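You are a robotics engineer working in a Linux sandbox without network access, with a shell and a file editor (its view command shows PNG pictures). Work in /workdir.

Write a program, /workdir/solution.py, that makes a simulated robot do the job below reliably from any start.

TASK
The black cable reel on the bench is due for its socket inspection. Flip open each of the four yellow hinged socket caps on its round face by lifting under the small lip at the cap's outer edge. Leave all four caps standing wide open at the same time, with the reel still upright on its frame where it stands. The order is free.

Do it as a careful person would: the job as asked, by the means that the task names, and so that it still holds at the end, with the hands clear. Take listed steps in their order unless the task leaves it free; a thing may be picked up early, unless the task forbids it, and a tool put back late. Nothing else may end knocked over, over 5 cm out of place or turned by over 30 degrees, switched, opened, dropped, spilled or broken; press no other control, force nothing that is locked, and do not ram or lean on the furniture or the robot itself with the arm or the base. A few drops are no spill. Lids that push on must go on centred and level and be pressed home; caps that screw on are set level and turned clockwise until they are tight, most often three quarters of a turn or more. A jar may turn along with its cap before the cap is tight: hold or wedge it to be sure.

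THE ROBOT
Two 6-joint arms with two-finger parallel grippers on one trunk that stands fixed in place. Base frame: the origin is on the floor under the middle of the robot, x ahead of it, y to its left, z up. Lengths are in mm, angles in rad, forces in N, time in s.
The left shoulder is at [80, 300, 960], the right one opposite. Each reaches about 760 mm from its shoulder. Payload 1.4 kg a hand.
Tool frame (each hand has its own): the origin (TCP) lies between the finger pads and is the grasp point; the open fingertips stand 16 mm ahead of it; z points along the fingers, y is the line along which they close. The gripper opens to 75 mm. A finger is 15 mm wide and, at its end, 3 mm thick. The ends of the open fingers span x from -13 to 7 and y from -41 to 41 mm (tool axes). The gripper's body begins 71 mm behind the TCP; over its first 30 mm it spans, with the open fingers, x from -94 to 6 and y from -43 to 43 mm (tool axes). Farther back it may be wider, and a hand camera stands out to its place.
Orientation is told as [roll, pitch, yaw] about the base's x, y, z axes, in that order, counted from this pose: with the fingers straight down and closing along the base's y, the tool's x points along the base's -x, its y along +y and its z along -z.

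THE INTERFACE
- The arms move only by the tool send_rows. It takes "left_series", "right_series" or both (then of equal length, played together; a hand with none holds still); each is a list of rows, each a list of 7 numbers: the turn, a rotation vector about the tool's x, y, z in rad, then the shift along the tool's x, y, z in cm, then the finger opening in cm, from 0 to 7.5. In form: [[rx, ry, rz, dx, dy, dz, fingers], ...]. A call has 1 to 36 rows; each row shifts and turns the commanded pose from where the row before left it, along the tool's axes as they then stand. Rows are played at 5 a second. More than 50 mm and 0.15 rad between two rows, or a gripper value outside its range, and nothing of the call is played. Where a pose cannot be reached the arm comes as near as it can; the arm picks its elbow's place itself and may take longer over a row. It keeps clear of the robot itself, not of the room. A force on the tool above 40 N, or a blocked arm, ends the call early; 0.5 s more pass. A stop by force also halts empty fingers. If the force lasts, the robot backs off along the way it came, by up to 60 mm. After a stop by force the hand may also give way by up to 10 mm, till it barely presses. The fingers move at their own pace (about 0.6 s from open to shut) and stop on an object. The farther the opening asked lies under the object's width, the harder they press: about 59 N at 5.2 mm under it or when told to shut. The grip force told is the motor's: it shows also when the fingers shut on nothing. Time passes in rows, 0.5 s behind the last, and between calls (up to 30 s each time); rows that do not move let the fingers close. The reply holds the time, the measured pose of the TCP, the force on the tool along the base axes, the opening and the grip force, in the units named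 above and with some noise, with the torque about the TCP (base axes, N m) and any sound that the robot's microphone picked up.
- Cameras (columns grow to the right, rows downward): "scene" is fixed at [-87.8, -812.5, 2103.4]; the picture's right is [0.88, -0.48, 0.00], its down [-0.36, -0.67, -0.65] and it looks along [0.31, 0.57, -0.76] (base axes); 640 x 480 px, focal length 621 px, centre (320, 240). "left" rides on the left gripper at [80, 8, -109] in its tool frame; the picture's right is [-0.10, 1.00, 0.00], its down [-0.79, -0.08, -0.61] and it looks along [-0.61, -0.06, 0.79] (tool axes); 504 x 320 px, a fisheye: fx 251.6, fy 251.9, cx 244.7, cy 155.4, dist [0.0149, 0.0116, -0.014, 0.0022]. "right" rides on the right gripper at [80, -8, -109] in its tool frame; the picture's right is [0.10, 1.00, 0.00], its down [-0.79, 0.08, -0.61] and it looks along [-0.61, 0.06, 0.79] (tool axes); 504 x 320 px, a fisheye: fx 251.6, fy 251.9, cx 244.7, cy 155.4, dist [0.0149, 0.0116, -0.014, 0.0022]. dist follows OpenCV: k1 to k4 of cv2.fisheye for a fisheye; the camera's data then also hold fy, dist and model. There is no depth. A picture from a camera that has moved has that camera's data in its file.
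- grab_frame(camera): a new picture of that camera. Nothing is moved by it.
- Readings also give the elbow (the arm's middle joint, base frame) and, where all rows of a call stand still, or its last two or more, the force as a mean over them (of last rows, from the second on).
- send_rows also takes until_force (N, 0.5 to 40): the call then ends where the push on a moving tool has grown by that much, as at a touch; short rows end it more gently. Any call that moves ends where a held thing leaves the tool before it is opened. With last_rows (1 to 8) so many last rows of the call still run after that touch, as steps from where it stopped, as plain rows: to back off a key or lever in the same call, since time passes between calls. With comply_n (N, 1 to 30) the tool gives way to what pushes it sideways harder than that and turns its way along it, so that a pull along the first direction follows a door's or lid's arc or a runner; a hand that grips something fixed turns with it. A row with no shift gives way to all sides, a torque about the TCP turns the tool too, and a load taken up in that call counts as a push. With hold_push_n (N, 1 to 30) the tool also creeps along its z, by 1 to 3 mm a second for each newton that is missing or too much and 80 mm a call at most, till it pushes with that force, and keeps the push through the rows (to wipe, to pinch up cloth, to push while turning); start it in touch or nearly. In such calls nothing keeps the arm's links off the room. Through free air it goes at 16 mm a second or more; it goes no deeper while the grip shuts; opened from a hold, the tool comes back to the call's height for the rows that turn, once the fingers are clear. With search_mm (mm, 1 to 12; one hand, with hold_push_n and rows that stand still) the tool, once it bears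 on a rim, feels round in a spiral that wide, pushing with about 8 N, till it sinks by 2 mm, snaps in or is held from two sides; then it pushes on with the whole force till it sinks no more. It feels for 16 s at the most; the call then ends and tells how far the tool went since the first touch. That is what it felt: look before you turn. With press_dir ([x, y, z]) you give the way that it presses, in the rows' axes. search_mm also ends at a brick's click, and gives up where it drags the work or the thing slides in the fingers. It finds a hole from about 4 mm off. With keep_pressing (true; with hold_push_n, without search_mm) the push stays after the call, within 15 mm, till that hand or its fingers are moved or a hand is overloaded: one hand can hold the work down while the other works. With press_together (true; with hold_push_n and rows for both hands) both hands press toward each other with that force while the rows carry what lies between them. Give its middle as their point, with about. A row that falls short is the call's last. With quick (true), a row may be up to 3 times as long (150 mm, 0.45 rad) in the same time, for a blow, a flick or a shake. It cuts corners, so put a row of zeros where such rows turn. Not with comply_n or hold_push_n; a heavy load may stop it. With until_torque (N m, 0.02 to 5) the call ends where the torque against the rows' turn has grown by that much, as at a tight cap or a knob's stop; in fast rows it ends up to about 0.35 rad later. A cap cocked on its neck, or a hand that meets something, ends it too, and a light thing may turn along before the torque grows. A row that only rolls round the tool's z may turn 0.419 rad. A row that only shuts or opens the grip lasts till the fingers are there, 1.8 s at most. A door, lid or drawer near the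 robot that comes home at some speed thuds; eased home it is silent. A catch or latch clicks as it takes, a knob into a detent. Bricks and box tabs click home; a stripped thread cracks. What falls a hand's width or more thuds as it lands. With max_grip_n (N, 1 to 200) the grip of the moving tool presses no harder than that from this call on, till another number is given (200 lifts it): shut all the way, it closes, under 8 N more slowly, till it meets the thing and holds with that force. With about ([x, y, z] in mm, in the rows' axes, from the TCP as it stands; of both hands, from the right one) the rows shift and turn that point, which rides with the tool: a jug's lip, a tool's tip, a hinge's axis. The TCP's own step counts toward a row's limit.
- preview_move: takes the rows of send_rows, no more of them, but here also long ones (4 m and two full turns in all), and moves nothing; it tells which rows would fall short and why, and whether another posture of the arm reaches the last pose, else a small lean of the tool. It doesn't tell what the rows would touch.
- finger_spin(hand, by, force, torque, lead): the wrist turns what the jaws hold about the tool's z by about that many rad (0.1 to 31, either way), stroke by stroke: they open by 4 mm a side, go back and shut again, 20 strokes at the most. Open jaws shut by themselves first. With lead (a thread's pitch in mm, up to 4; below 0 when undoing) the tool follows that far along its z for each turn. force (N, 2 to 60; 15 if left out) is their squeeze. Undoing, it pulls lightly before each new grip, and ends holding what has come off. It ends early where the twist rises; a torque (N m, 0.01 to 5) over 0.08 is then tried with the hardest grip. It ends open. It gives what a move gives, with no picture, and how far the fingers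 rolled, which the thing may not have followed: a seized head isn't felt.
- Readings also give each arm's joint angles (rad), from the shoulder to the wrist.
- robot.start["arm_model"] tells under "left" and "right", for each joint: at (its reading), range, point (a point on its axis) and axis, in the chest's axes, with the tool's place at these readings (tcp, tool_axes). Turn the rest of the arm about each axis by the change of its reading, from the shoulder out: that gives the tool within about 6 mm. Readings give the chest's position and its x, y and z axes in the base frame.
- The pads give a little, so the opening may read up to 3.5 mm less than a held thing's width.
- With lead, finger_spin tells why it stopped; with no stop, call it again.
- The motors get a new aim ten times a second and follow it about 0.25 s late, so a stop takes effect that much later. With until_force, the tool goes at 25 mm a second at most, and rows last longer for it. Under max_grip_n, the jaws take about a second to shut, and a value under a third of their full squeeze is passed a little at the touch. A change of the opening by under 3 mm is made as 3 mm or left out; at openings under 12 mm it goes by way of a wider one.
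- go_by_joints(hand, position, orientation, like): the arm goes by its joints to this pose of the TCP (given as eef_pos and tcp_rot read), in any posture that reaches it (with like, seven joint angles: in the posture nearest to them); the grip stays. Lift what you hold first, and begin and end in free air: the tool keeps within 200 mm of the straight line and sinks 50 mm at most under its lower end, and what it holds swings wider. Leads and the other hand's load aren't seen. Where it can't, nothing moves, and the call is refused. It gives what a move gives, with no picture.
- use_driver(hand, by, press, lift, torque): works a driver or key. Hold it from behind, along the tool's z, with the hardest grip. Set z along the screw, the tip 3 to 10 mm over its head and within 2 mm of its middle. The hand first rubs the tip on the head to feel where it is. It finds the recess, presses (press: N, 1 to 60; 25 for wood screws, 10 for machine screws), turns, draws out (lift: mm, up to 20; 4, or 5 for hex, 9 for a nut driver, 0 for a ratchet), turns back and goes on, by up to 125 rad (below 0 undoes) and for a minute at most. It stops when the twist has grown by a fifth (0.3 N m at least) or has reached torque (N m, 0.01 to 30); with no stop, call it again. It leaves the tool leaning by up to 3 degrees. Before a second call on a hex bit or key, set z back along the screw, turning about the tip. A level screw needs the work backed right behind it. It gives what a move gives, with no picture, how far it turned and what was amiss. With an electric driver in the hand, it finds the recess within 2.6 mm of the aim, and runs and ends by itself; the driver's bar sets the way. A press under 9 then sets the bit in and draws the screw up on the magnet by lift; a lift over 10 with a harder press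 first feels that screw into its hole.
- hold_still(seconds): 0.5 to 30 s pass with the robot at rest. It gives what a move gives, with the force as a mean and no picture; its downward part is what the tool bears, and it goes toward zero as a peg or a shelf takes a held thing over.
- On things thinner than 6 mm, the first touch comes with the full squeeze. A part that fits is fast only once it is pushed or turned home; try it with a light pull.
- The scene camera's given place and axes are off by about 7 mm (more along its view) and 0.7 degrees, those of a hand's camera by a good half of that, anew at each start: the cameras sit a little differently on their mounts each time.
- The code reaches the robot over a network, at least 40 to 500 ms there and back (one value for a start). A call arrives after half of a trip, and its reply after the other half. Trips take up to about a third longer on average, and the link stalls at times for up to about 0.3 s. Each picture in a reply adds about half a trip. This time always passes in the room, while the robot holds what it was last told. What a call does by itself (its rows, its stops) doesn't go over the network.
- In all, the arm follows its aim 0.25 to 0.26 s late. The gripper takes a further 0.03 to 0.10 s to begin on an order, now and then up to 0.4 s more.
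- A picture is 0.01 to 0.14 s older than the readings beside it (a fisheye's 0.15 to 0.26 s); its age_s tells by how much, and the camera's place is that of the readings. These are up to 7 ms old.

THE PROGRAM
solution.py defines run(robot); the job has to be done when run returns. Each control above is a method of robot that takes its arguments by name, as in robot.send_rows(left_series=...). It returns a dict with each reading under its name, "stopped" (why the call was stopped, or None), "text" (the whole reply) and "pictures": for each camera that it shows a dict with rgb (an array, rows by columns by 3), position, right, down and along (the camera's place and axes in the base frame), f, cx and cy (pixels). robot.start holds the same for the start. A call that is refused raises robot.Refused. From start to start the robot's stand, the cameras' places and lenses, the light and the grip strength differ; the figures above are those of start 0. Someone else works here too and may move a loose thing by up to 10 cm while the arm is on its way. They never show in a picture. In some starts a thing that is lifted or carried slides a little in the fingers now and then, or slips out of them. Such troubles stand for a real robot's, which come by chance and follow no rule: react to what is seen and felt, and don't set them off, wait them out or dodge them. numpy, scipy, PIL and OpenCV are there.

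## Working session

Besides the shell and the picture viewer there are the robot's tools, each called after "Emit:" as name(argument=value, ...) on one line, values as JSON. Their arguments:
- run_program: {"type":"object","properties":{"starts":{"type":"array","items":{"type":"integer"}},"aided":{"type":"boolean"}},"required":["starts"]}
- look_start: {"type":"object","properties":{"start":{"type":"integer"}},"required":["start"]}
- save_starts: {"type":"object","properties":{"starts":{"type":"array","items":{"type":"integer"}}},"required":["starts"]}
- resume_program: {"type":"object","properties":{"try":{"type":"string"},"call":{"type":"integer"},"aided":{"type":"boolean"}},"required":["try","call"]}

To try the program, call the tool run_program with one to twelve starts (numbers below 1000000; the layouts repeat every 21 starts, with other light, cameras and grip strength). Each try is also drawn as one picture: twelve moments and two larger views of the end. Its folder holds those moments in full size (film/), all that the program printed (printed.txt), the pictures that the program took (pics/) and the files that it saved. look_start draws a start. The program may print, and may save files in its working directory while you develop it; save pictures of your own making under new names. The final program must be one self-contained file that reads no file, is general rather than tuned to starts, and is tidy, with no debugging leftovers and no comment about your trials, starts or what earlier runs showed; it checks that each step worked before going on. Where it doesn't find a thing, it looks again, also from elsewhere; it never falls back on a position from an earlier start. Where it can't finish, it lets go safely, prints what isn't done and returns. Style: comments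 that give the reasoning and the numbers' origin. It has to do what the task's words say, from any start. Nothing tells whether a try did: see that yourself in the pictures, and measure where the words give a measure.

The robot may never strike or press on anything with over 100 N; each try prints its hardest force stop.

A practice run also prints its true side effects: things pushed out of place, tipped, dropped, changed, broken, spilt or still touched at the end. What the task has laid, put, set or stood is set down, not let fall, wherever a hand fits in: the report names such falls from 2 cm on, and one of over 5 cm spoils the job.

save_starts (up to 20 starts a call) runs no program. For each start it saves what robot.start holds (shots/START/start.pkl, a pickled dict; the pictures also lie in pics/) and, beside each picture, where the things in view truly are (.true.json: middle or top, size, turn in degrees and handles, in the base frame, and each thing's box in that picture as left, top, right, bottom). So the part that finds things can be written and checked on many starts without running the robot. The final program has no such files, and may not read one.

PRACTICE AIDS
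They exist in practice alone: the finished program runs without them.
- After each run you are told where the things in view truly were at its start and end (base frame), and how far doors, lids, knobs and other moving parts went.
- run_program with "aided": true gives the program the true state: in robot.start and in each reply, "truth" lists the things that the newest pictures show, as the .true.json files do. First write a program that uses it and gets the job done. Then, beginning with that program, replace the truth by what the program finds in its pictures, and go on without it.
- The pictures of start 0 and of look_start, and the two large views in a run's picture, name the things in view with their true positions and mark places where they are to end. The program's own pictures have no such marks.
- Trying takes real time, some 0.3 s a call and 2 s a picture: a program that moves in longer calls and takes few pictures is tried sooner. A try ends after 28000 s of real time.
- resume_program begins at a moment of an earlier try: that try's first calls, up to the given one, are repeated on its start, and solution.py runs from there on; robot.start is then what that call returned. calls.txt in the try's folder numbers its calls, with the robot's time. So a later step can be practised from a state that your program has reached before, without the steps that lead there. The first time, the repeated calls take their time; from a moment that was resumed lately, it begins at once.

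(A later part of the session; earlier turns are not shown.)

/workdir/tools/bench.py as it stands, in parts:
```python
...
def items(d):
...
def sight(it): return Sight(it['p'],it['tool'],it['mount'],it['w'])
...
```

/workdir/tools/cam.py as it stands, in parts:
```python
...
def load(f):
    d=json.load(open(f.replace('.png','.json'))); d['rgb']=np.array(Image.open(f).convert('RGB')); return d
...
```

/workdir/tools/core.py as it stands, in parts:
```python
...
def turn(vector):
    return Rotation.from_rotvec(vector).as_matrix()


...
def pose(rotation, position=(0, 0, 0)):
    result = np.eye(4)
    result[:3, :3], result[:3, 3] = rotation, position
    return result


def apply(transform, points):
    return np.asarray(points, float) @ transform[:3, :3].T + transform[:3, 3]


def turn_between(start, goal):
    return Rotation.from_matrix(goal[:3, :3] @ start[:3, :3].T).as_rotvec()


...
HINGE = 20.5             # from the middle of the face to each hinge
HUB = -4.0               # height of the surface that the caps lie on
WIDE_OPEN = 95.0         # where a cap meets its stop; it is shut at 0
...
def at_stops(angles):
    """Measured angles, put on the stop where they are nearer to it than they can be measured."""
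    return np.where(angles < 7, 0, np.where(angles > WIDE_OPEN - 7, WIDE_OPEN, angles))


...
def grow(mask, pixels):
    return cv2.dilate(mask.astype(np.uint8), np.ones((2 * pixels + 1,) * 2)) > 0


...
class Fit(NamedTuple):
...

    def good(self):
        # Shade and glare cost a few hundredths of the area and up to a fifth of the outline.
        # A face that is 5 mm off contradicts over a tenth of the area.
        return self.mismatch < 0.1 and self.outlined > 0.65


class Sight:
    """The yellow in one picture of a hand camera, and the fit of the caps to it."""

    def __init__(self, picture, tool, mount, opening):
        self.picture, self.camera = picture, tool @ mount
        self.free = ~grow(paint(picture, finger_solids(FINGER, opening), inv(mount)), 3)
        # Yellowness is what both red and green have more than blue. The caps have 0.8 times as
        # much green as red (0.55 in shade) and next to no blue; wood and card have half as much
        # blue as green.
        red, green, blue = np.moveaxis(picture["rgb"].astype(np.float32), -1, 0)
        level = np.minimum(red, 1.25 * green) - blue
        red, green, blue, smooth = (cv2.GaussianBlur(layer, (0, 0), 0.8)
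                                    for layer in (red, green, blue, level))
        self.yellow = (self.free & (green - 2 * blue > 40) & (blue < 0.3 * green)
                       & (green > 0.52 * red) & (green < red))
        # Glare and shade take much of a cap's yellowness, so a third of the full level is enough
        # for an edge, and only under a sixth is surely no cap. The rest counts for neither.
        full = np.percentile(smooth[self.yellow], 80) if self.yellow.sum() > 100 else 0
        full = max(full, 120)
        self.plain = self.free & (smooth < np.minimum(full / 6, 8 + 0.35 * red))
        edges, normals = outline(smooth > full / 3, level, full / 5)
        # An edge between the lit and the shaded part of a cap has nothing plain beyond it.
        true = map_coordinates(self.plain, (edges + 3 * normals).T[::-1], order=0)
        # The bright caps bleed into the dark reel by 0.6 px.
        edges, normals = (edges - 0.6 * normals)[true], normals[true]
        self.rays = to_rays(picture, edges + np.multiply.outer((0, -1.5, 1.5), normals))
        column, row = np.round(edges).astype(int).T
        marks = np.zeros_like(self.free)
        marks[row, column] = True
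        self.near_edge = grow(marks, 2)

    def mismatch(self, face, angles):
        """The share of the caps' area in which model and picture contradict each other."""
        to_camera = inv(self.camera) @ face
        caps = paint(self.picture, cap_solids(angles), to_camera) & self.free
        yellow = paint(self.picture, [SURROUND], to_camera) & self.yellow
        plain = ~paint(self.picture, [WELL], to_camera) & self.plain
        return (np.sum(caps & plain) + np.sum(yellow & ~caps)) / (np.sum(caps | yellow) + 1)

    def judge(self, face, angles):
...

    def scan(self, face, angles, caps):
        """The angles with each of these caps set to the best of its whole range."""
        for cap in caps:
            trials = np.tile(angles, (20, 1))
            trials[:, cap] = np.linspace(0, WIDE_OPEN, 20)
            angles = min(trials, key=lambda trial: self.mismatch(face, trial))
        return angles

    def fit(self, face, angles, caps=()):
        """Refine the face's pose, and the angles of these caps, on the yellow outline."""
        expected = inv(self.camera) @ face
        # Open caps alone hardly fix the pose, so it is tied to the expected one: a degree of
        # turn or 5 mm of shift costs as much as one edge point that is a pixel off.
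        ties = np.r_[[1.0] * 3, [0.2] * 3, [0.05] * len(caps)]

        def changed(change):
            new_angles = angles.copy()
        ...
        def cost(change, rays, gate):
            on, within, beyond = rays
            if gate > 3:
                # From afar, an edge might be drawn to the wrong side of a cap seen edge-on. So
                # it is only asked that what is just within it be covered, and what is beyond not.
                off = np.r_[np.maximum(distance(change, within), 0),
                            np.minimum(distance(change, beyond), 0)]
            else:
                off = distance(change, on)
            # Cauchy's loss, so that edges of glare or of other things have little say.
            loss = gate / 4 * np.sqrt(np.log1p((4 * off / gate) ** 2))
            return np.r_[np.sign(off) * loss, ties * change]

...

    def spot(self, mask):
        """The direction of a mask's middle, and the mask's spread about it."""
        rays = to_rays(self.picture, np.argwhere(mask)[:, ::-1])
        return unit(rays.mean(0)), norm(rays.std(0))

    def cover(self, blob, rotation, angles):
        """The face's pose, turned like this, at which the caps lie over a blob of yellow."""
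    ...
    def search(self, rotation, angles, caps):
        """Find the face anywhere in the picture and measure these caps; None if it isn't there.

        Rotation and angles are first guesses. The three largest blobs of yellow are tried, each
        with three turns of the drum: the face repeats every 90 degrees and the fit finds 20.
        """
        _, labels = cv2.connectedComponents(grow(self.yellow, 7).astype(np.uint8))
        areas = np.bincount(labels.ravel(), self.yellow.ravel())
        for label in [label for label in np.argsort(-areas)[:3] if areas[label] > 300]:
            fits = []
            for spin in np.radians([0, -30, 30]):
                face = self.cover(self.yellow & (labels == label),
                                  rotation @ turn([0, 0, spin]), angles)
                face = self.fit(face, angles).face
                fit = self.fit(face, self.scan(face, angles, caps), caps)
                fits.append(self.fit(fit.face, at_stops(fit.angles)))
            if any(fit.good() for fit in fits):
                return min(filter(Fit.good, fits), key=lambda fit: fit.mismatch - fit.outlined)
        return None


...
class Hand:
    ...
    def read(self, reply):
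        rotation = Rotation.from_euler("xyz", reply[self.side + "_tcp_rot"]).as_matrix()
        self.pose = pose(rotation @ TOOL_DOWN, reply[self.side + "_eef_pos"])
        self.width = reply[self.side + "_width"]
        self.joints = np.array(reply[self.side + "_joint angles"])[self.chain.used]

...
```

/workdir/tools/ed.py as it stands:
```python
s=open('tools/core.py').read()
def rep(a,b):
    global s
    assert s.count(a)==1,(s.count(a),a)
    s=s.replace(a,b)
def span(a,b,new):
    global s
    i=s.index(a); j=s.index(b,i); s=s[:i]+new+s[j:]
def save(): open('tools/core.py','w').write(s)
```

View /workdir/view/a.png

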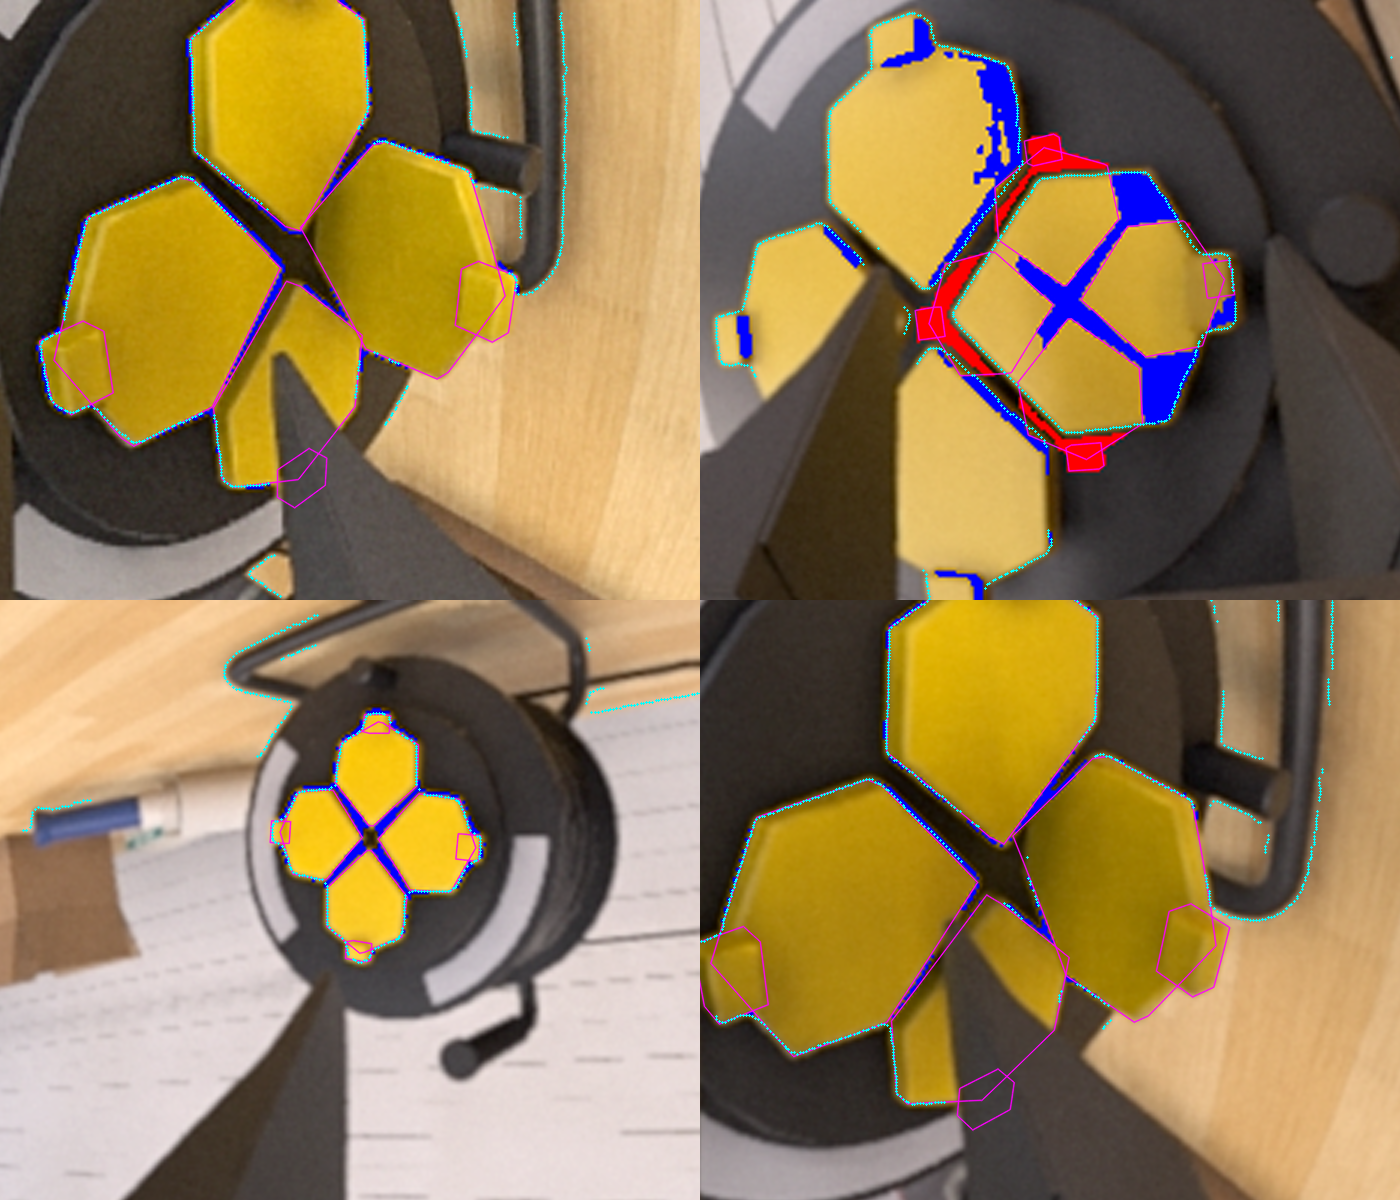

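```bash
cd /workdir && cat > /tmp/e.py <<'EOF'
import sys; sys.path.insert(0,'tools')
from ed import *
rep("HUB = -4.0 ","HUB = -2.2 ")
rep("""        self.yellow = (self.free & (green - 2 * blue > 40) & (blue < 0.3 * green)
                       & (green > 0.52 * red) & (green < red))
""","""        yellow = ((green - 2 * blue > 40) & (blue < 0.3 * green)
                  & (green > 0.52 * red) & (green < red))
        self.yellow = self.free & ~grow(~yellow, 1)      # without its blurred rim
""")
span("    def good(self):","class Sight:",'''    def good(self):
        # A face that is 5 mm off contradicts over 0.05 of the area. Up to a third of the outline
        # can be lost to shade, or against the bench's wood.
        return self.mismatch < 0.04 and self.outlined > 0.55


''')
rep('''    def spot(self, mask):''','''    def refine(self, face, angles, caps):
        """From a rough pose: fit that, measure these caps, and fit again with them at rest."""
        face = self.fit(face, angles).face
        fit = self.fit(face, self.scan(face, angles, caps), caps)
        return self.fit(fit.face, at_stops(fit.angles))

    def spot(self, mask):''')
span("            fits = []\n            for spin","            if any(fit.good()","""            faces = [self.cover(self.yellow & (labels == label), rotation @ turn([0, 0, spin]),
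                                angles) for spin in np.radians([0, -30, 30])]
            fits = [self.refine(face, angles, caps) for face in faces]
""")
save()
EOF
python /tmp/e.py && cat > tools/t7.py <<'EOF'
from bench import *
import time
its=pickle.load(open('/tmp/items.pkl','rb')); rng=np.random.default_rng(0); mode=sys.argv[1]
core.at_stops=lambda a:a
Q=[]
for it in its:
    if it['q'][0]>.2: continue
    S=sight(it); a=it['a']; F=it['face']
    if mode=='front' and it['front']:
        f0=F@pose(turn(rng.normal(0,.03,3)),rng.normal(0,6,3)); b=np.where(a>88,95,np.where(a<7,0,95.)); t=time.time()
        f=S.refine(f0,b,range(4)); off=[S.mismatch(F@pose(np.eye(3),v),a) for v in ((0,0,0),(5,0,0),(0,5,0),(0,0,10))]
        print(it['run'][-1],it['n'],a,f.angles-a,(inv(F)@f.face)[:3,3],np.degrees(turn_between(F,f.face)),f'{f.mismatch:.3f}/{f.outlined:.2f}',np.array(off)*100,f'{time.time()-t:.1f}s')
    if mode=='near' and not it['front']:
        c=it['cap']; f0=F@pose(turn(rng.normal(0,.02,3)),rng.normal(0,4,3)); b=a.copy(); b[c]=rng.choice([a[c],a[c]+30]) if a[c]<65 else a[c]
        f=S.refine(f0,b,[c]); tip=apply(inv(F)@it['tool'],(0,0,16)); e=apply(inv(f.face)@it['tool'],(0,0,16))-tip
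        Q.append([f.angles[c]-a[c],norm(e),f.mismatch*100,f.outlined*100,S.mismatch(F@pose(np.eye(3),(5,0,0)),a)*100])
        if abs(Q[-1][0])>4 or norm(e)>1.5 or not f.good(): print(it['run'][-1],it['n'],c,a,b[c],f.angles[c].round(1),e,f'{f.mismatch:.3f}/{f.outlined:.2f}')
if Q: print(len(Q)); print(np.percentile(Q,[0,5,50,95,100],axis=0))
EOF
python tools/t7.py front > /tmp/a.txt & python tools/t7.py near > /tmp/b.txt; wait; cat /tmp/a.txt /tmp/b.txt
```

```text
0 3 [ 0.1  0.  -0.  -0. ] [-0.1 -3.  -0.6  1.6] [ 0.1 -0.6 -0.4] [0.  0.2 0.9] 0.005/0.74 [ 0.5  7.7  5.1 12.5] 1.0s
0 4 [ 0.1  0.  -0.  -0. ] [5.  3.  3.  4.4] [ 0.  -0.  -1.8] [0.  0.4 0.3] 0.001/0.99 [ 0.3 12.8 11.5  1.2] 1.0s
0 13 [ 0.1  0.  95.  -0. ] [ 2.5  5.4 -0.8  2.5] [ 0.   0.  -1.6] [ 0.   0.7 -0.7] 0.007/0.97 [ 0.7 13.9  9.9  2.2] 0.9s
0 21 [95.   0.  94.8 -0. ] [ 0.  -1.6  0.8  0.6] [-0.1  0.1  0.1] [0.1 2.7 0.9] 0.004/1.00 [ 1.3 14.8  6.9  2.7] 0.6s
0 32 [95.  94.6 94.4 -0. ] [ 0.9  0.5 -0.2  0.4] [ 0.1  0.  -0.3] [ 0.1  0.2 -0.2] 0.016/1.00 [ 1.7 18.6 13.   3.6] 0.8s
0 41 [95.  94.7 94.2 -0. ] [ 0.1 -0.1  0.1 -2.7] [-0.  -0.1  0.9] [0.  0.  0.1] 0.004/1.00 [ 0.5 19.5 12.7  2.6] 0.6s
0 49 [95.  94.8 88.5 63.6] [ 0.3 -0.1  0.1  0.1] [-0.  -0.1  0.1] [ 0.   0.1 -0.1] 0.003/1.00 [ 0.3 18.8 13.8  1.6] 1.2s
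0 50 [95.  94.8 88.5 63.6] [-0.3 -4.   2.3  4.1] [-1.   2.8  4.6] [-0.2 -0.1  1.5] 0.002/0.93 [0.1 5.  2.5 5.9] 0.9s
0 51 [95.  94.8 88.5 63.6] [-2.1 -2.8 11.8 12.2] [-3.8 -1.8 27.9] [-0.2 -0.2  6.8] 0.075/0.84 [ 0.5 19.1 15.5  3. ] 1.3s
0 58 [95.  94.8 91.9 63.6] [ 0.7 -0.2 -0.1 -0.2] [ 0.  -0.2 -0.7] [ 0.1  0.2 -0.3] 0.009/0.96 [ 0.9 19.3 16.8  3.1] 1.1s
0 59 [95.  94.8 91.9 63.6] [ -1.4  -0.5  -3.4 -44.1] [0.1 4.4 5.9] [-2.3 -0.7 -1.2] 0.001/0.96 [0.1 5.5 1.4 7.8] 1.2s
0 60 [95.  94.8 91.9 63.6] [-0.3 -1.3  3.1  3.5] [-3.2 -0.   6.8] [-0.3  3.7  4. ] 0.019/0.97 [ 0.6 19.5 17.1  2.6] 1.5s
0 61 [95.  94.8 91.9 63.6] [-1.6 -3.4 -0.1  2.3] [-0.4  1.8  2.7] [-0.4 -0.8  0.9] 0.000/0.97 [0.1 4.2 2.7 6.3] 1.1s
0 62 [95.  94.8 91.9 63.6] [-0.4 -0.4  2.   1.8] [-3.5 -0.7  4. ] [-0.1  4.9  2.2] 0.017/0.97 [ 0.9 19.5 17.7  2.4] 1.0s
0 63 [95.  94.8 91.9 63.6] [-1.2  0.1  6.5  4.2] [-1.   1.4  3.5] [ 0.1  1.1 -1.8] 0.000/0.98 [0.  4.6 2.6 6.2] 1.0s
0 64 [95.  94.8 91.9 63.6] [ 0.6 -1.5  2.1  3.3] [-2.7 -1.1  6.3] [-0.1  4.5  1.1] 0.015/0.98 [ 0.8 18.  15.4  3.5] 0.9s
0 65 [95.  94.8 91.9 63.6] [-1.  -1.9  4.2  4.7] [-0.5  2.   3.9] [ 0.3 -0.1 -0.5] 0.001/0.98 [0.  5.  2.6 7. ] 1.0s
1 4 [ 0.1  0.  -0.  -0. ] [0.8 1.8 1.  1. ] [-0.  -0.  -0.6] [-0.  -0.  -0.2] 0.000/0.98 [ 0.  12.3 10.5  1.8] 0.7s
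1 12 [ 0.1  0.  95.  -0. ] [ 2.   3.3 -0.3  0.5] [ 0. -0. -1.] [ 0.   0.3 -0.7] 0.001/0.98 [ 0.1 14.4  8.8  1.5] 0.8s
1 20 [95.   0.  94.7 -0. ] [-0.  -1.4  0.4  1.5] [-0.  0. -0.] [ 0.  -0.2  0.7] 0.001/0.99 [ 0.  15.4  5.2  2.4] 0.7s
1 28 [95.  95.  94.5 -0. ] [ 0.5  0.6 -0.2  1.6] [ 0.   0.1 -0.6] [ 0.   0.1 -0.2] 0.002/1.00 [ 0.3 18.5 12.   1.7] 0.9s
1 38 [95.  95.  94.3  0. ] [-0.4 -0.2  0.5 -2.2] [ 0.  -0.2  0.8] [ 0.1 -0.3 -0. ] 0.009/1.00 [ 0.9 18.3 11.5  3.3] 0.8s
1 49 [95.  95.  92.5 61.3] [ 0.6 -1.2  0.1  1. ] [ 0.  -0.6  1.1] [-0.1  0.5 -0.3] 0.004/1.00 [ 0.1 17.1 12.1  3.1] 1.0s
1 51 [95.  95.  92.5 61.3] [-0.1  0.3  0.8 -0. ] [-2.5 -0.3  0.7] [-0.4  4.   0.8] 0.009/0.99 [ 0.6 18.6 16.8  3. ] 1.0s
1 53 [95.  95.  92.5 61.3] [-0.5  0.2  1.2  0.8] [ 0.  -0.1  1.5] [-0.2 -0.9 -0.3] 0.001/0.99 [ 0.1 14.5 14.1  3. ] 0.9s
1 58 [95.  95.  92.5 61.3] [-0.6  0.  -0.3  0. ] [-0.  -0.4 -0.5] [-0.   0.3 -0.7] 0.006/1.00 [ 0.1 18.2 15.7  4.9] 1.1s
1 60 [95.  95.  92.5 61.3] [ 0.5 -0.2 -0.2  0.3] [-0.   0.1  0.2] [0.1 0.1 0.4] 0.001/0.99 [ 0.1 18.3 15.   3.8] 1.0s
2 3 [ 0.1  0.  -0.  -0. ] [-1.  -1.9  0.5 80.7] [ 0.1 -0.7 -0.8] [ 0.  -0.4  0.4] 0.044/0.79 [ 5.  10.9  7.5 12.2] 1.0s
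2 4 [ 0.1  0.  -0.  -0. ] [3.9 3.  4.7 5.5] [ 0.  -0.1 -1.9] [0.  0.2 0.5] 0.001/0.96 [ 0.3 11.8 10.5  1.9] 0.8s
2 12 [ 0.1  0.  95.  -0. ] [ 6.8  6.7 -0.9  7.8] [ 0.  -0.  -2.9] [-0.   0.5  0.2] 0.009/0.97 [ 1.1 14.5  9.9  3. ] 1.1s
2 20 [95.   0.  94.7 -0. ] [-1.5 -1.8  0.5 -1.5] [0.  0.2 1.2] [-0.1 -0.2 -0.5] 0.012/0.97 [ 0.6 16.1  6.6  2.9] 0.6s
2 29 [95.  90.8 94.5 -0. ] [0.5 5.6 0.8 2.2] [-0.8  2.5  6.3] [-0.5  2.8  0.7] 0.024/0.96 [ 1.7 18.6 14.8  3.6] 1.1s
2 31 [95.  90.8 94.5 -0. ] [-0.   0.6 -0.2 -0.8] [ 0.1 -0.1 -1. ] [ 0.1  0.4 -1. ] 0.006/0.98 [ 0.7 18.1 11.5  3. ] 0.9s
2 42 [95.  91.  88.9 54.2] [ 0.6 -0.2  0.2  0.8] [-0.  -0.1  1. ] [0.  0.  0.4] 0.001/0.99 [ 0.1 17.1 11.7  2. ] 1.1s
2 44 [95.  91.  88.9 54.2] [-1.1  4.4  1.  -0.9] [-0.   3.1  4.3] [ 0.1 -1.2  3.5] 0.011/1.00 [ 0.7 17.7 12.7  2.1] 1.1s
2 45 [95.  91.  88.9 54.2] [-0.4 -0.6  4.9  7.2] [-4.7 -1.3 13.4] [-0.6  5.1  2.9] 0.019/0.92 [ 0.5 18.5 14.1  2.7] 1.1s
2 54 [95.  91.  88.9 54.2] [0.  0.9 0.5 0.5] [ 0.  -0.   0.6] [-0.2 -0.2 -0.2] 0.000/1.00 [ 0.1 14.8  9.4  3.8] 1.1s
2 61 [95.  91.  91.1 54.2] [0.4 0.8 0.1 0.9] [-0.  -0.1  1. ] [ 0.   0.3 -0.2] 0.002/1.00 [ 0.2 16.5 10.9  4.1] 1.1s
2 63 [95.  91.  91.1 54.2] [-0.8  0.7  2.2  2.1] [-1.4 -0.1  2.1] [0.3 3.1 0.8] 0.003/1.00 [ 2.8 13.1 11.6  6. ] 0.9s
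2 65 [95.  91.  91.1 54.2] [0.3 0.2 0.1 0.1] [ 0.  -0.6 -0.3] [-0.1  0.2 -1. ] 0.007/1.00 [ 0.8 17.9 14.4  3.4] 1.1s
2 66 [95.  91.  91.1 54.2] [-3.3 -2.5 -0.  -0.1] [-0.3  2.8  3.7] [-0.4  0.3  1.5] 0.001/0.92 [0.2 4.7 2.  4.5] 1.1s
2 67 [95.  91.  91.1 54.2] [ 0.1 -0.   3.   3.5] [-3.7 -1.2  6.9] [-0.5  5.4  1.5] 0.011/0.98 [ 0.5 16.2 14.2  2.2] 1.2s
2 75 [95.  91.  91.1 61.1] [-0.4 -1.1  2.5  2.8] [-1.4 -0.3  2.9] [-0.3  1.3  1.7] 0.008/1.00 [ 1.1 19.1 17.6  4.7] 1.1s
2 76 [95.  91.  91.1 61.1] [-1.7  0.2 -1.9  0.6] [-1.9  0.7  1.8] [ 0.1  4.6 -0.6] 0.003/0.89 [0.1 4.8 2.2 4.9] 1.1s
2 77 [95.  91.  91.1 61.1] [-0.4 -0.5  1.5  0.7] [-1.7 -0.4 -0.1] [-0.1  3.   1.1] 0.005/1.00 [ 1.8 16.9 17.4  4.5] 0.9s
2 78 [95.  91.  91.1 61.1] [-1.6 -5.7 -1.6 -0.1] [-1.1  3.8  4.8] [0.  1.5 4.1] 0.002/0.90 [0.1 5.6 2.1 4.9] 1.1s
2 79 [95.  91.  91.1 61.1] [-1.  -0.2  0.   0.8] [ 0.1 -0.3  0.3] [-0.  -0.5  0. ] 0.013/0.98 [ 1.2 17.  17.2  5.4] 0.9s
2 80 [95.  91.  91.1 61.1] [-3.  -3.7 -1.1 -0.3] [0.2 0.3 0.8] [ 0.8  0.3 -0.3] 0.008/0.92 [0.2 3.5 1.9 5. ] 1.1s
2 81 [95.  91.  91.1 61.1] [-0.1  0.2  1.1  0.8] [-1.2 -0.4  1. ] [-0.2  2.1  0.4] 0.004/0.99 [ 1.1 17.7 17.2  4.9] 0.8s
0 5 2 [ 0.1  0.  -0.  -0. ] 30.0 -5.2 [-1.   0.2 -0.7] 0.000/0.99
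0 34 3 [95.  94.6 94.4 -0. ] 30.0 0.9 [0.4 2.6 0.6] 0.001/0.97
0 36 3 [95.  94.6 94.4 -0. ] 30.0 2.1 [0.1 0.8 2.1] 0.000/0.95
0 38 3 [95.  94.6 94.4  0. ] 30.0 5.0 [0.4 1.4 3.7] 0.001/0.92
0 55 2 [95.  94.8 88.5 63.6] 88.5 89.3 [ 0.5 -2.4 -0.8] 0.011/0.88
0 56 2 [95.  94.8 88.5 63.6] 88.5 89.1 [ 0.3 -2.5 -0.4] 0.005/0.91
0 57 2 [95.  94.8 88.5 63.6] 88.5 89.1 [ 0.2 -1.5 -0.3] 0.002/0.96
1 5 2 [ 0.1  0.  -0.  -0. ] -0.0 -5.2 [-1.1 -0.  -0.7] 0.000/0.98
1 11 2 [ 0.1  0.  58.7 -0. ] 88.7 56.8 [-1.5 -0.1 -0.6] 0.000/0.91
1 32 3 [95.  95.  94.5 -0. ] 30.0 2.4 [0.5 1.5 1.7] 0.001/0.95
1 39 3 [95.  95.  94.3  0. ] 30.0 -1.4 [-0.5 -1.7 -0.1] 0.001/0.94
1 50 3 [95.  95.  92.5 61.3] 61.3 61.2 [-0.8 -2.5 -0.4] 0.000/0.98
1 52 3 [95.  95.  92.5 61.3] 91.3 63.4 [ 0.3 -2.6 -2.2] 0.000/0.95
1 54 3 [95.  95.  92.5 61.3] 91.3 60.7 [-0.4 -1.6 -0.1] 0.001/0.99
1 56 3 [95.  95.  92.5 61.3] 91.3 63.1 [ 3.2  0.3 -3.4] 0.002/0.98
1 57 3 [95.  95.  92.5 61.3] 91.3 62.0 [ 1.9 -0.5 -2.5] 0.002/0.97
2 5 2 [ 0.1  0.  -0.  -0. ] 30.0 -8.8 [-2.6  0.  -1.6] 0.000/0.97
2 11 2 [ 0.1  0.  70.9 -0. ] 70.9 68.6 [-1.4 -0.8 -0.6] 0.002/0.94
2 28 1 [95.  58.9 94.5 -0. ] 88.9 57.1 [-1.3  1.8  0.5] 0.008/0.94
2 35 3 [95.  90.8 94.5 -0. ] 30.0 3.4 [0.4 1.4 3.1] 0.000/0.96
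2 37 3 [95.  90.9 94.4  0. ] 30.0 3.7 [0.2 0.9 2.7] 0.001/0.90
2 38 3 [95.  90.9 94.4  1.1] 31.1 4.0 [0.1 0.7 2.3] 0.000/0.93
2 48 2 [95.  91.  88.9 54.2] 88.9 89.9 [-3.4 -0.1  0.6] 0.000/0.98
2 49 2 [95.  91.  88.9 54.2] 88.9 89.8 [-2.4 -0.4  0.4] 0.005/0.97
2 51 2 [95.  91.  88.9 54.2] 88.9 89.3 [-3.   0.   0.6] 0.000/0.97
2 52 2 [95.  91.  88.9 54.2] 88.9 89.9 [-2.1 -0.1  0.6] 0.000/0.99
2 62 3 [95.  91.  91.1 54.2] 84.2 53.6 [ 0.5 -1.6 -1. ] 0.000/1.00
2 69 3 [95.  91.  91.1 54.2] 84.2 56.8 [ 4.4  2.7 -3.4] 0.006/0.98
145
[[ -8.8   0.    0.   67.    5.9]
 [ -1.9   0.1   0.   73.5   6.7]
 [  0.3   0.4   0.1  92.9   9.3]
 [  2.    3.    0.6  99.2  13.8]
 [  5.    6.2   1.4 100.   15.6]]
```

```bash
cd /workdir && cat > /tmp/e.py <<'EOF'
import sys; sys.path.insert(0,'tools')
from ed import *
rep("""        yellow = ((green - 2 * blue > 40) & (blue < 0.3 * green)
                  & (green > 0.52 * red) & (green < red))
        self.yellow = self.free & ~grow(~yellow, 1)      # without its blurred rim
""","""        self.yellow = (self.free & (green - 2 * blue > 40) & (blue < 0.3 * green)
                       & (green > 0.52 * red) & (green < red))
""")
rep("""        return (np.sum(caps & plain) + np.sum(yellow & ~caps)) / (np.sum(caps | yellow) + 1)
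""","""        wrong = caps & plain | yellow & ~grow(caps, 1)       # a pixel is allowed for blur
        return wrong.sum() / (np.sum(caps | yellow) + 1)
""")
span("    def scan(self","    def fit(self",'''    def scan(self, face, angles, caps):
        """The angles with each of these caps set to the best of its whole range.

        A view may hardly show a cap's angle, so a change has to explain a hundredth of the area.
        """
        for cap in caps:
            trials = np.tile(angles, (20, 1))
            trials[:, cap] = np.linspace(0, WIDE_OPEN, 20)
            best = min(trials, key=lambda trial: self.mismatch(face, trial))
            if self.mismatch(face, best) < self.mismatch(face, angles) - 0.01:
                angles = best
        return angles

''')
rep("ties * change]","gate / 2 * ties * change]")
save()
EOF
python /tmp/e.py; cat >> tools/t7.py <<'EOF'
EOF
python - <<'EOF'
s=open('/workdir/tools/t7.py').read()
s=s.replace("        print(it['run'][-1],it['n'],a,f.angles-a,","        Q.append([abs(f.angles-a).max(),norm((inv(F)@f.face)[:3,3]),f.mismatch*100,f.outlined*100,off[1]*100])\n        if Q[-1][0]>4 or Q[-1][1]>4 or not f.good(): print(it['run'][-1],it['n'],a,f.angles-a,")
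open('/workdir/tools/t7.py','w').write(s)
EOF
python tools/t7.py front > /tmp/a.txt & python tools/t7.py near > /tmp/b.txt; wait; cat /tmp/a.txt /tmp/b.txt
```

```text
0 50 [95.  94.8 88.5 63.6] [-0.3 -4.   4.7  4.7] [-1.2  3.3  5.3] [-0.1 -0.   1.5] 0.002/0.93 [0.1 4.9 2.5 5.6] 0.8s
0 59 [95.  94.8 91.9 63.6] [-2.1 -0.6  2.9  0.2] [-0.6  3.3  3.9] [-0.6 -0.3 -1. ] 0.001/0.96 [0.1 5.6 1.4 7.5] 0.7s
0 60 [95.  94.8 91.9 63.6] [0.2 0.5 2.4 3.6] [-3.2  1.9  6.8] [0.  3.1 7. ] 0.011/0.97 [ 0.4 17.3 15.7  2.2] 0.8s
0 61 [95.  94.8 91.9 63.6] [-1.5 -3.3  4.2  2.4] [-0.5  2.   3. ] [-0.4 -0.7  0.8] 0.000/0.97 [0.1 4.2 2.6 6.1] 0.8s
0 62 [95.  94.8 91.9 63.6] [-0.2 -0.3  1.7  1.4] [-3.6 -0.6  3.2] [-0.2  5.3  2.2] 0.014/0.97 [ 0.6 17.3 16.5  2.3] 0.8s
0 63 [95.  94.8 91.9 63.6] [-1.1  0.1  7.2  4.5] [-1.1  1.6  3.8] [ 0.2  1.3 -1.8] 0.000/0.98 [0.  4.6 2.6 6. ] 0.9s
0 64 [95.  94.8 91.9 63.6] [0.8 0.5 1.9 3. ] [-2.8 -0.4  5.9] [-0.1  4.4  2.1] 0.007/0.97 [ 0.5 16.  14.1  2.9] 0.7s
0 65 [95.  94.8 91.9 63.6] [-0.9 -1.8  5.1  4.6] [-0.5  2.   3.9] [ 0.3 -0.  -0.5] 0.001/0.98 [0.  5.  2.6 6.8] 0.8s
2 29 [95.  90.8 94.5 -0. ] [0.5 5.7 0.8 1.5] [-0.8  2.5  6.5] [-0.6  2.9  0.5] 0.020/0.96 [ 1.5 16.6 13.2  3.2] 0.9s
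2 44 [95.  91.  88.9 54.2] [-1.7  6.5  0.9 -3. ] [0.  3.3 3.9] [ 0.1 -0.5  1.5] 0.015/0.96 [ 0.6 15.9 11.4  2. ] 1.1s
2 45 [95.  91.  88.9 54.2] [-0.3 -0.5  4.9  7.1] [-4.7 -1.4 13.3] [-0.6  5.3  2.7] 0.020/0.91 [ 0.4 17.  13.   2.5] 1.0s
2 66 [95.  91.  91.1 54.2] [-0.3 -2.2  0.  -1.7] [-0.2  2.6  3.2] [-0.3  0.2  1.4] 0.000/0.92 [0.1 4.4 1.8 4. ] 0.8s
2 67 [95.  91.  91.1 54.2] [ 0.4 -0.2  2.6  3.1] [-3.8 -0.9  5.9] [-0.6  5.8  2. ] 0.009/0.98 [ 0.5 14.9 13.2  2.1] 0.9s
2 75 [95.  91.  91.1 61.1] [-0.4  3.6  2.4 -0.3] [-1.4  3.   3.3] [-0.4  0.6  3.7] 0.007/1.00 [ 0.9 17.7 16.2  4.3] 1.0s
2 78 [95.  91.  91.1 61.1] [-1.6 -5.9 -1.6 -0.6] [-1.   3.7  4.6] [0.1 1.3 4. ] 0.000/0.90 [0.  5.1 1.9 4.6] 0.9s
49
[[  0.1   0.2   0.   73.9   3.8]
 [  0.4   0.2   0.   90.    4.5]
 [  2.    1.2   0.2  98.   14.9]
 [  6.2   7.    1.4 100.   17.4]
 [  7.2  14.2   2.  100.   17.7]]
0 5 2 [ 0.1  0.  -0.  -0. ] 30.0 -4.1 [-0.8  0.2 -0.6] 0.000/0.99
0 36 3 [95.  94.6 94.4 -0. ] 30.0 1.6 [0.1 0.6 1.6] 0.000/0.95
0 38 3 [95.  94.6 94.4  0. ] 30.0 2.3 [0.1 0.6 1.9] 0.001/0.92
0 55 2 [95.  94.8 88.5 63.6] 88.5 89.3 [ 0.5 -2.4 -0.8] 0.011/0.88
0 56 2 [95.  94.8 88.5 63.6] 88.5 89.1 [ 0.3 -2.5 -0.4] 0.005/0.91
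0 57 2 [95.  94.8 88.5 63.6] 88.5 89.1 [ 0.2 -1.5 -0.3] 0.002/0.96
1 5 2 [ 0.1  0.  -0.  -0. ] -0.0 -5.2 [-1.1 -0.  -0.7] 0.000/0.98
1 11 2 [ 0.1  0.  58.7 -0. ] 88.7 56.7 [-1.5 -0.1 -0.6] 0.000/0.91
1 29 3 [95.  95.  94.5 -0. ] 30.0 -0.6 [-0.5 -1.9 -0.6] 0.000/0.93
1 39 3 [95.  95.  94.3  0. ] 30.0 -1.5 [-0.6 -2.1 -0.2] 0.000/0.94
1 50 3 [95.  95.  92.5 61.3] 61.3 61.3 [-0.7 -2.5 -0.4] 0.000/0.99
1 52 3 [95.  95.  92.5 61.3] 91.3 63.4 [ 0.3 -2.5 -2.2] 0.000/0.96
1 54 3 [95.  95.  92.5 61.3] 91.3 60.5 [-0.9 -1.8  0.1] 0.001/0.99
1 56 3 [95.  95.  92.5 61.3] 91.3 63.2 [ 3.3  0.5 -3.4] 0.002/0.98
1 57 3 [95.  95.  92.5 61.3] 91.3 62.0 [ 2.  -0.5 -2.5] 0.002/0.97
2 5 2 [ 0.1  0.  -0.  -0. ] 30.0 -7.4 [-2.3 -0.1 -1.5] 0.000/0.97
2 11 2 [ 0.1  0.  70.9 -0. ] 70.9 68.6 [-1.3 -0.8 -0.6] 0.001/0.94
2 28 1 [95.  58.9 94.5 -0. ] 88.9 61.0 [ 0.9 -0.8 -1.2] 0.001/0.98
2 37 3 [95.  90.9 94.4  0. ] 30.0 2.1 [0.1 0.5 1.4] 0.001/0.91
2 48 2 [95.  91.  88.9 54.2] 88.9 89.8 [-3.4 -0.2  0.6] 0.000/0.97
2 49 2 [95.  91.  88.9 54.2] 88.9 87.3 [-1.9 -0.2  0.5] 0.007/0.96
2 51 2 [95.  91.  88.9 54.2] 88.9 89.4 [-2.9  0.   0.6] 0.000/0.98
2 52 2 [95.  91.  88.9 54.2] 88.9 87.1 [-1.4  0.2  0.6] 0.002/0.98
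2 62 3 [95.  91.  91.1 54.2] 84.2 53.6 [ 0.4 -1.6 -1. ] 0.000/1.00
145
[[ -7.4   0.    0.   67.2   6.2]
 [ -1.9   0.1   0.   73.5   6.9]
 [  0.2   0.4   0.1  93.1   9.2]
 [  1.5   2.6   0.4  99.2  13. ]
 [  2.3   4.7   1.4 100.   15. ]]
```

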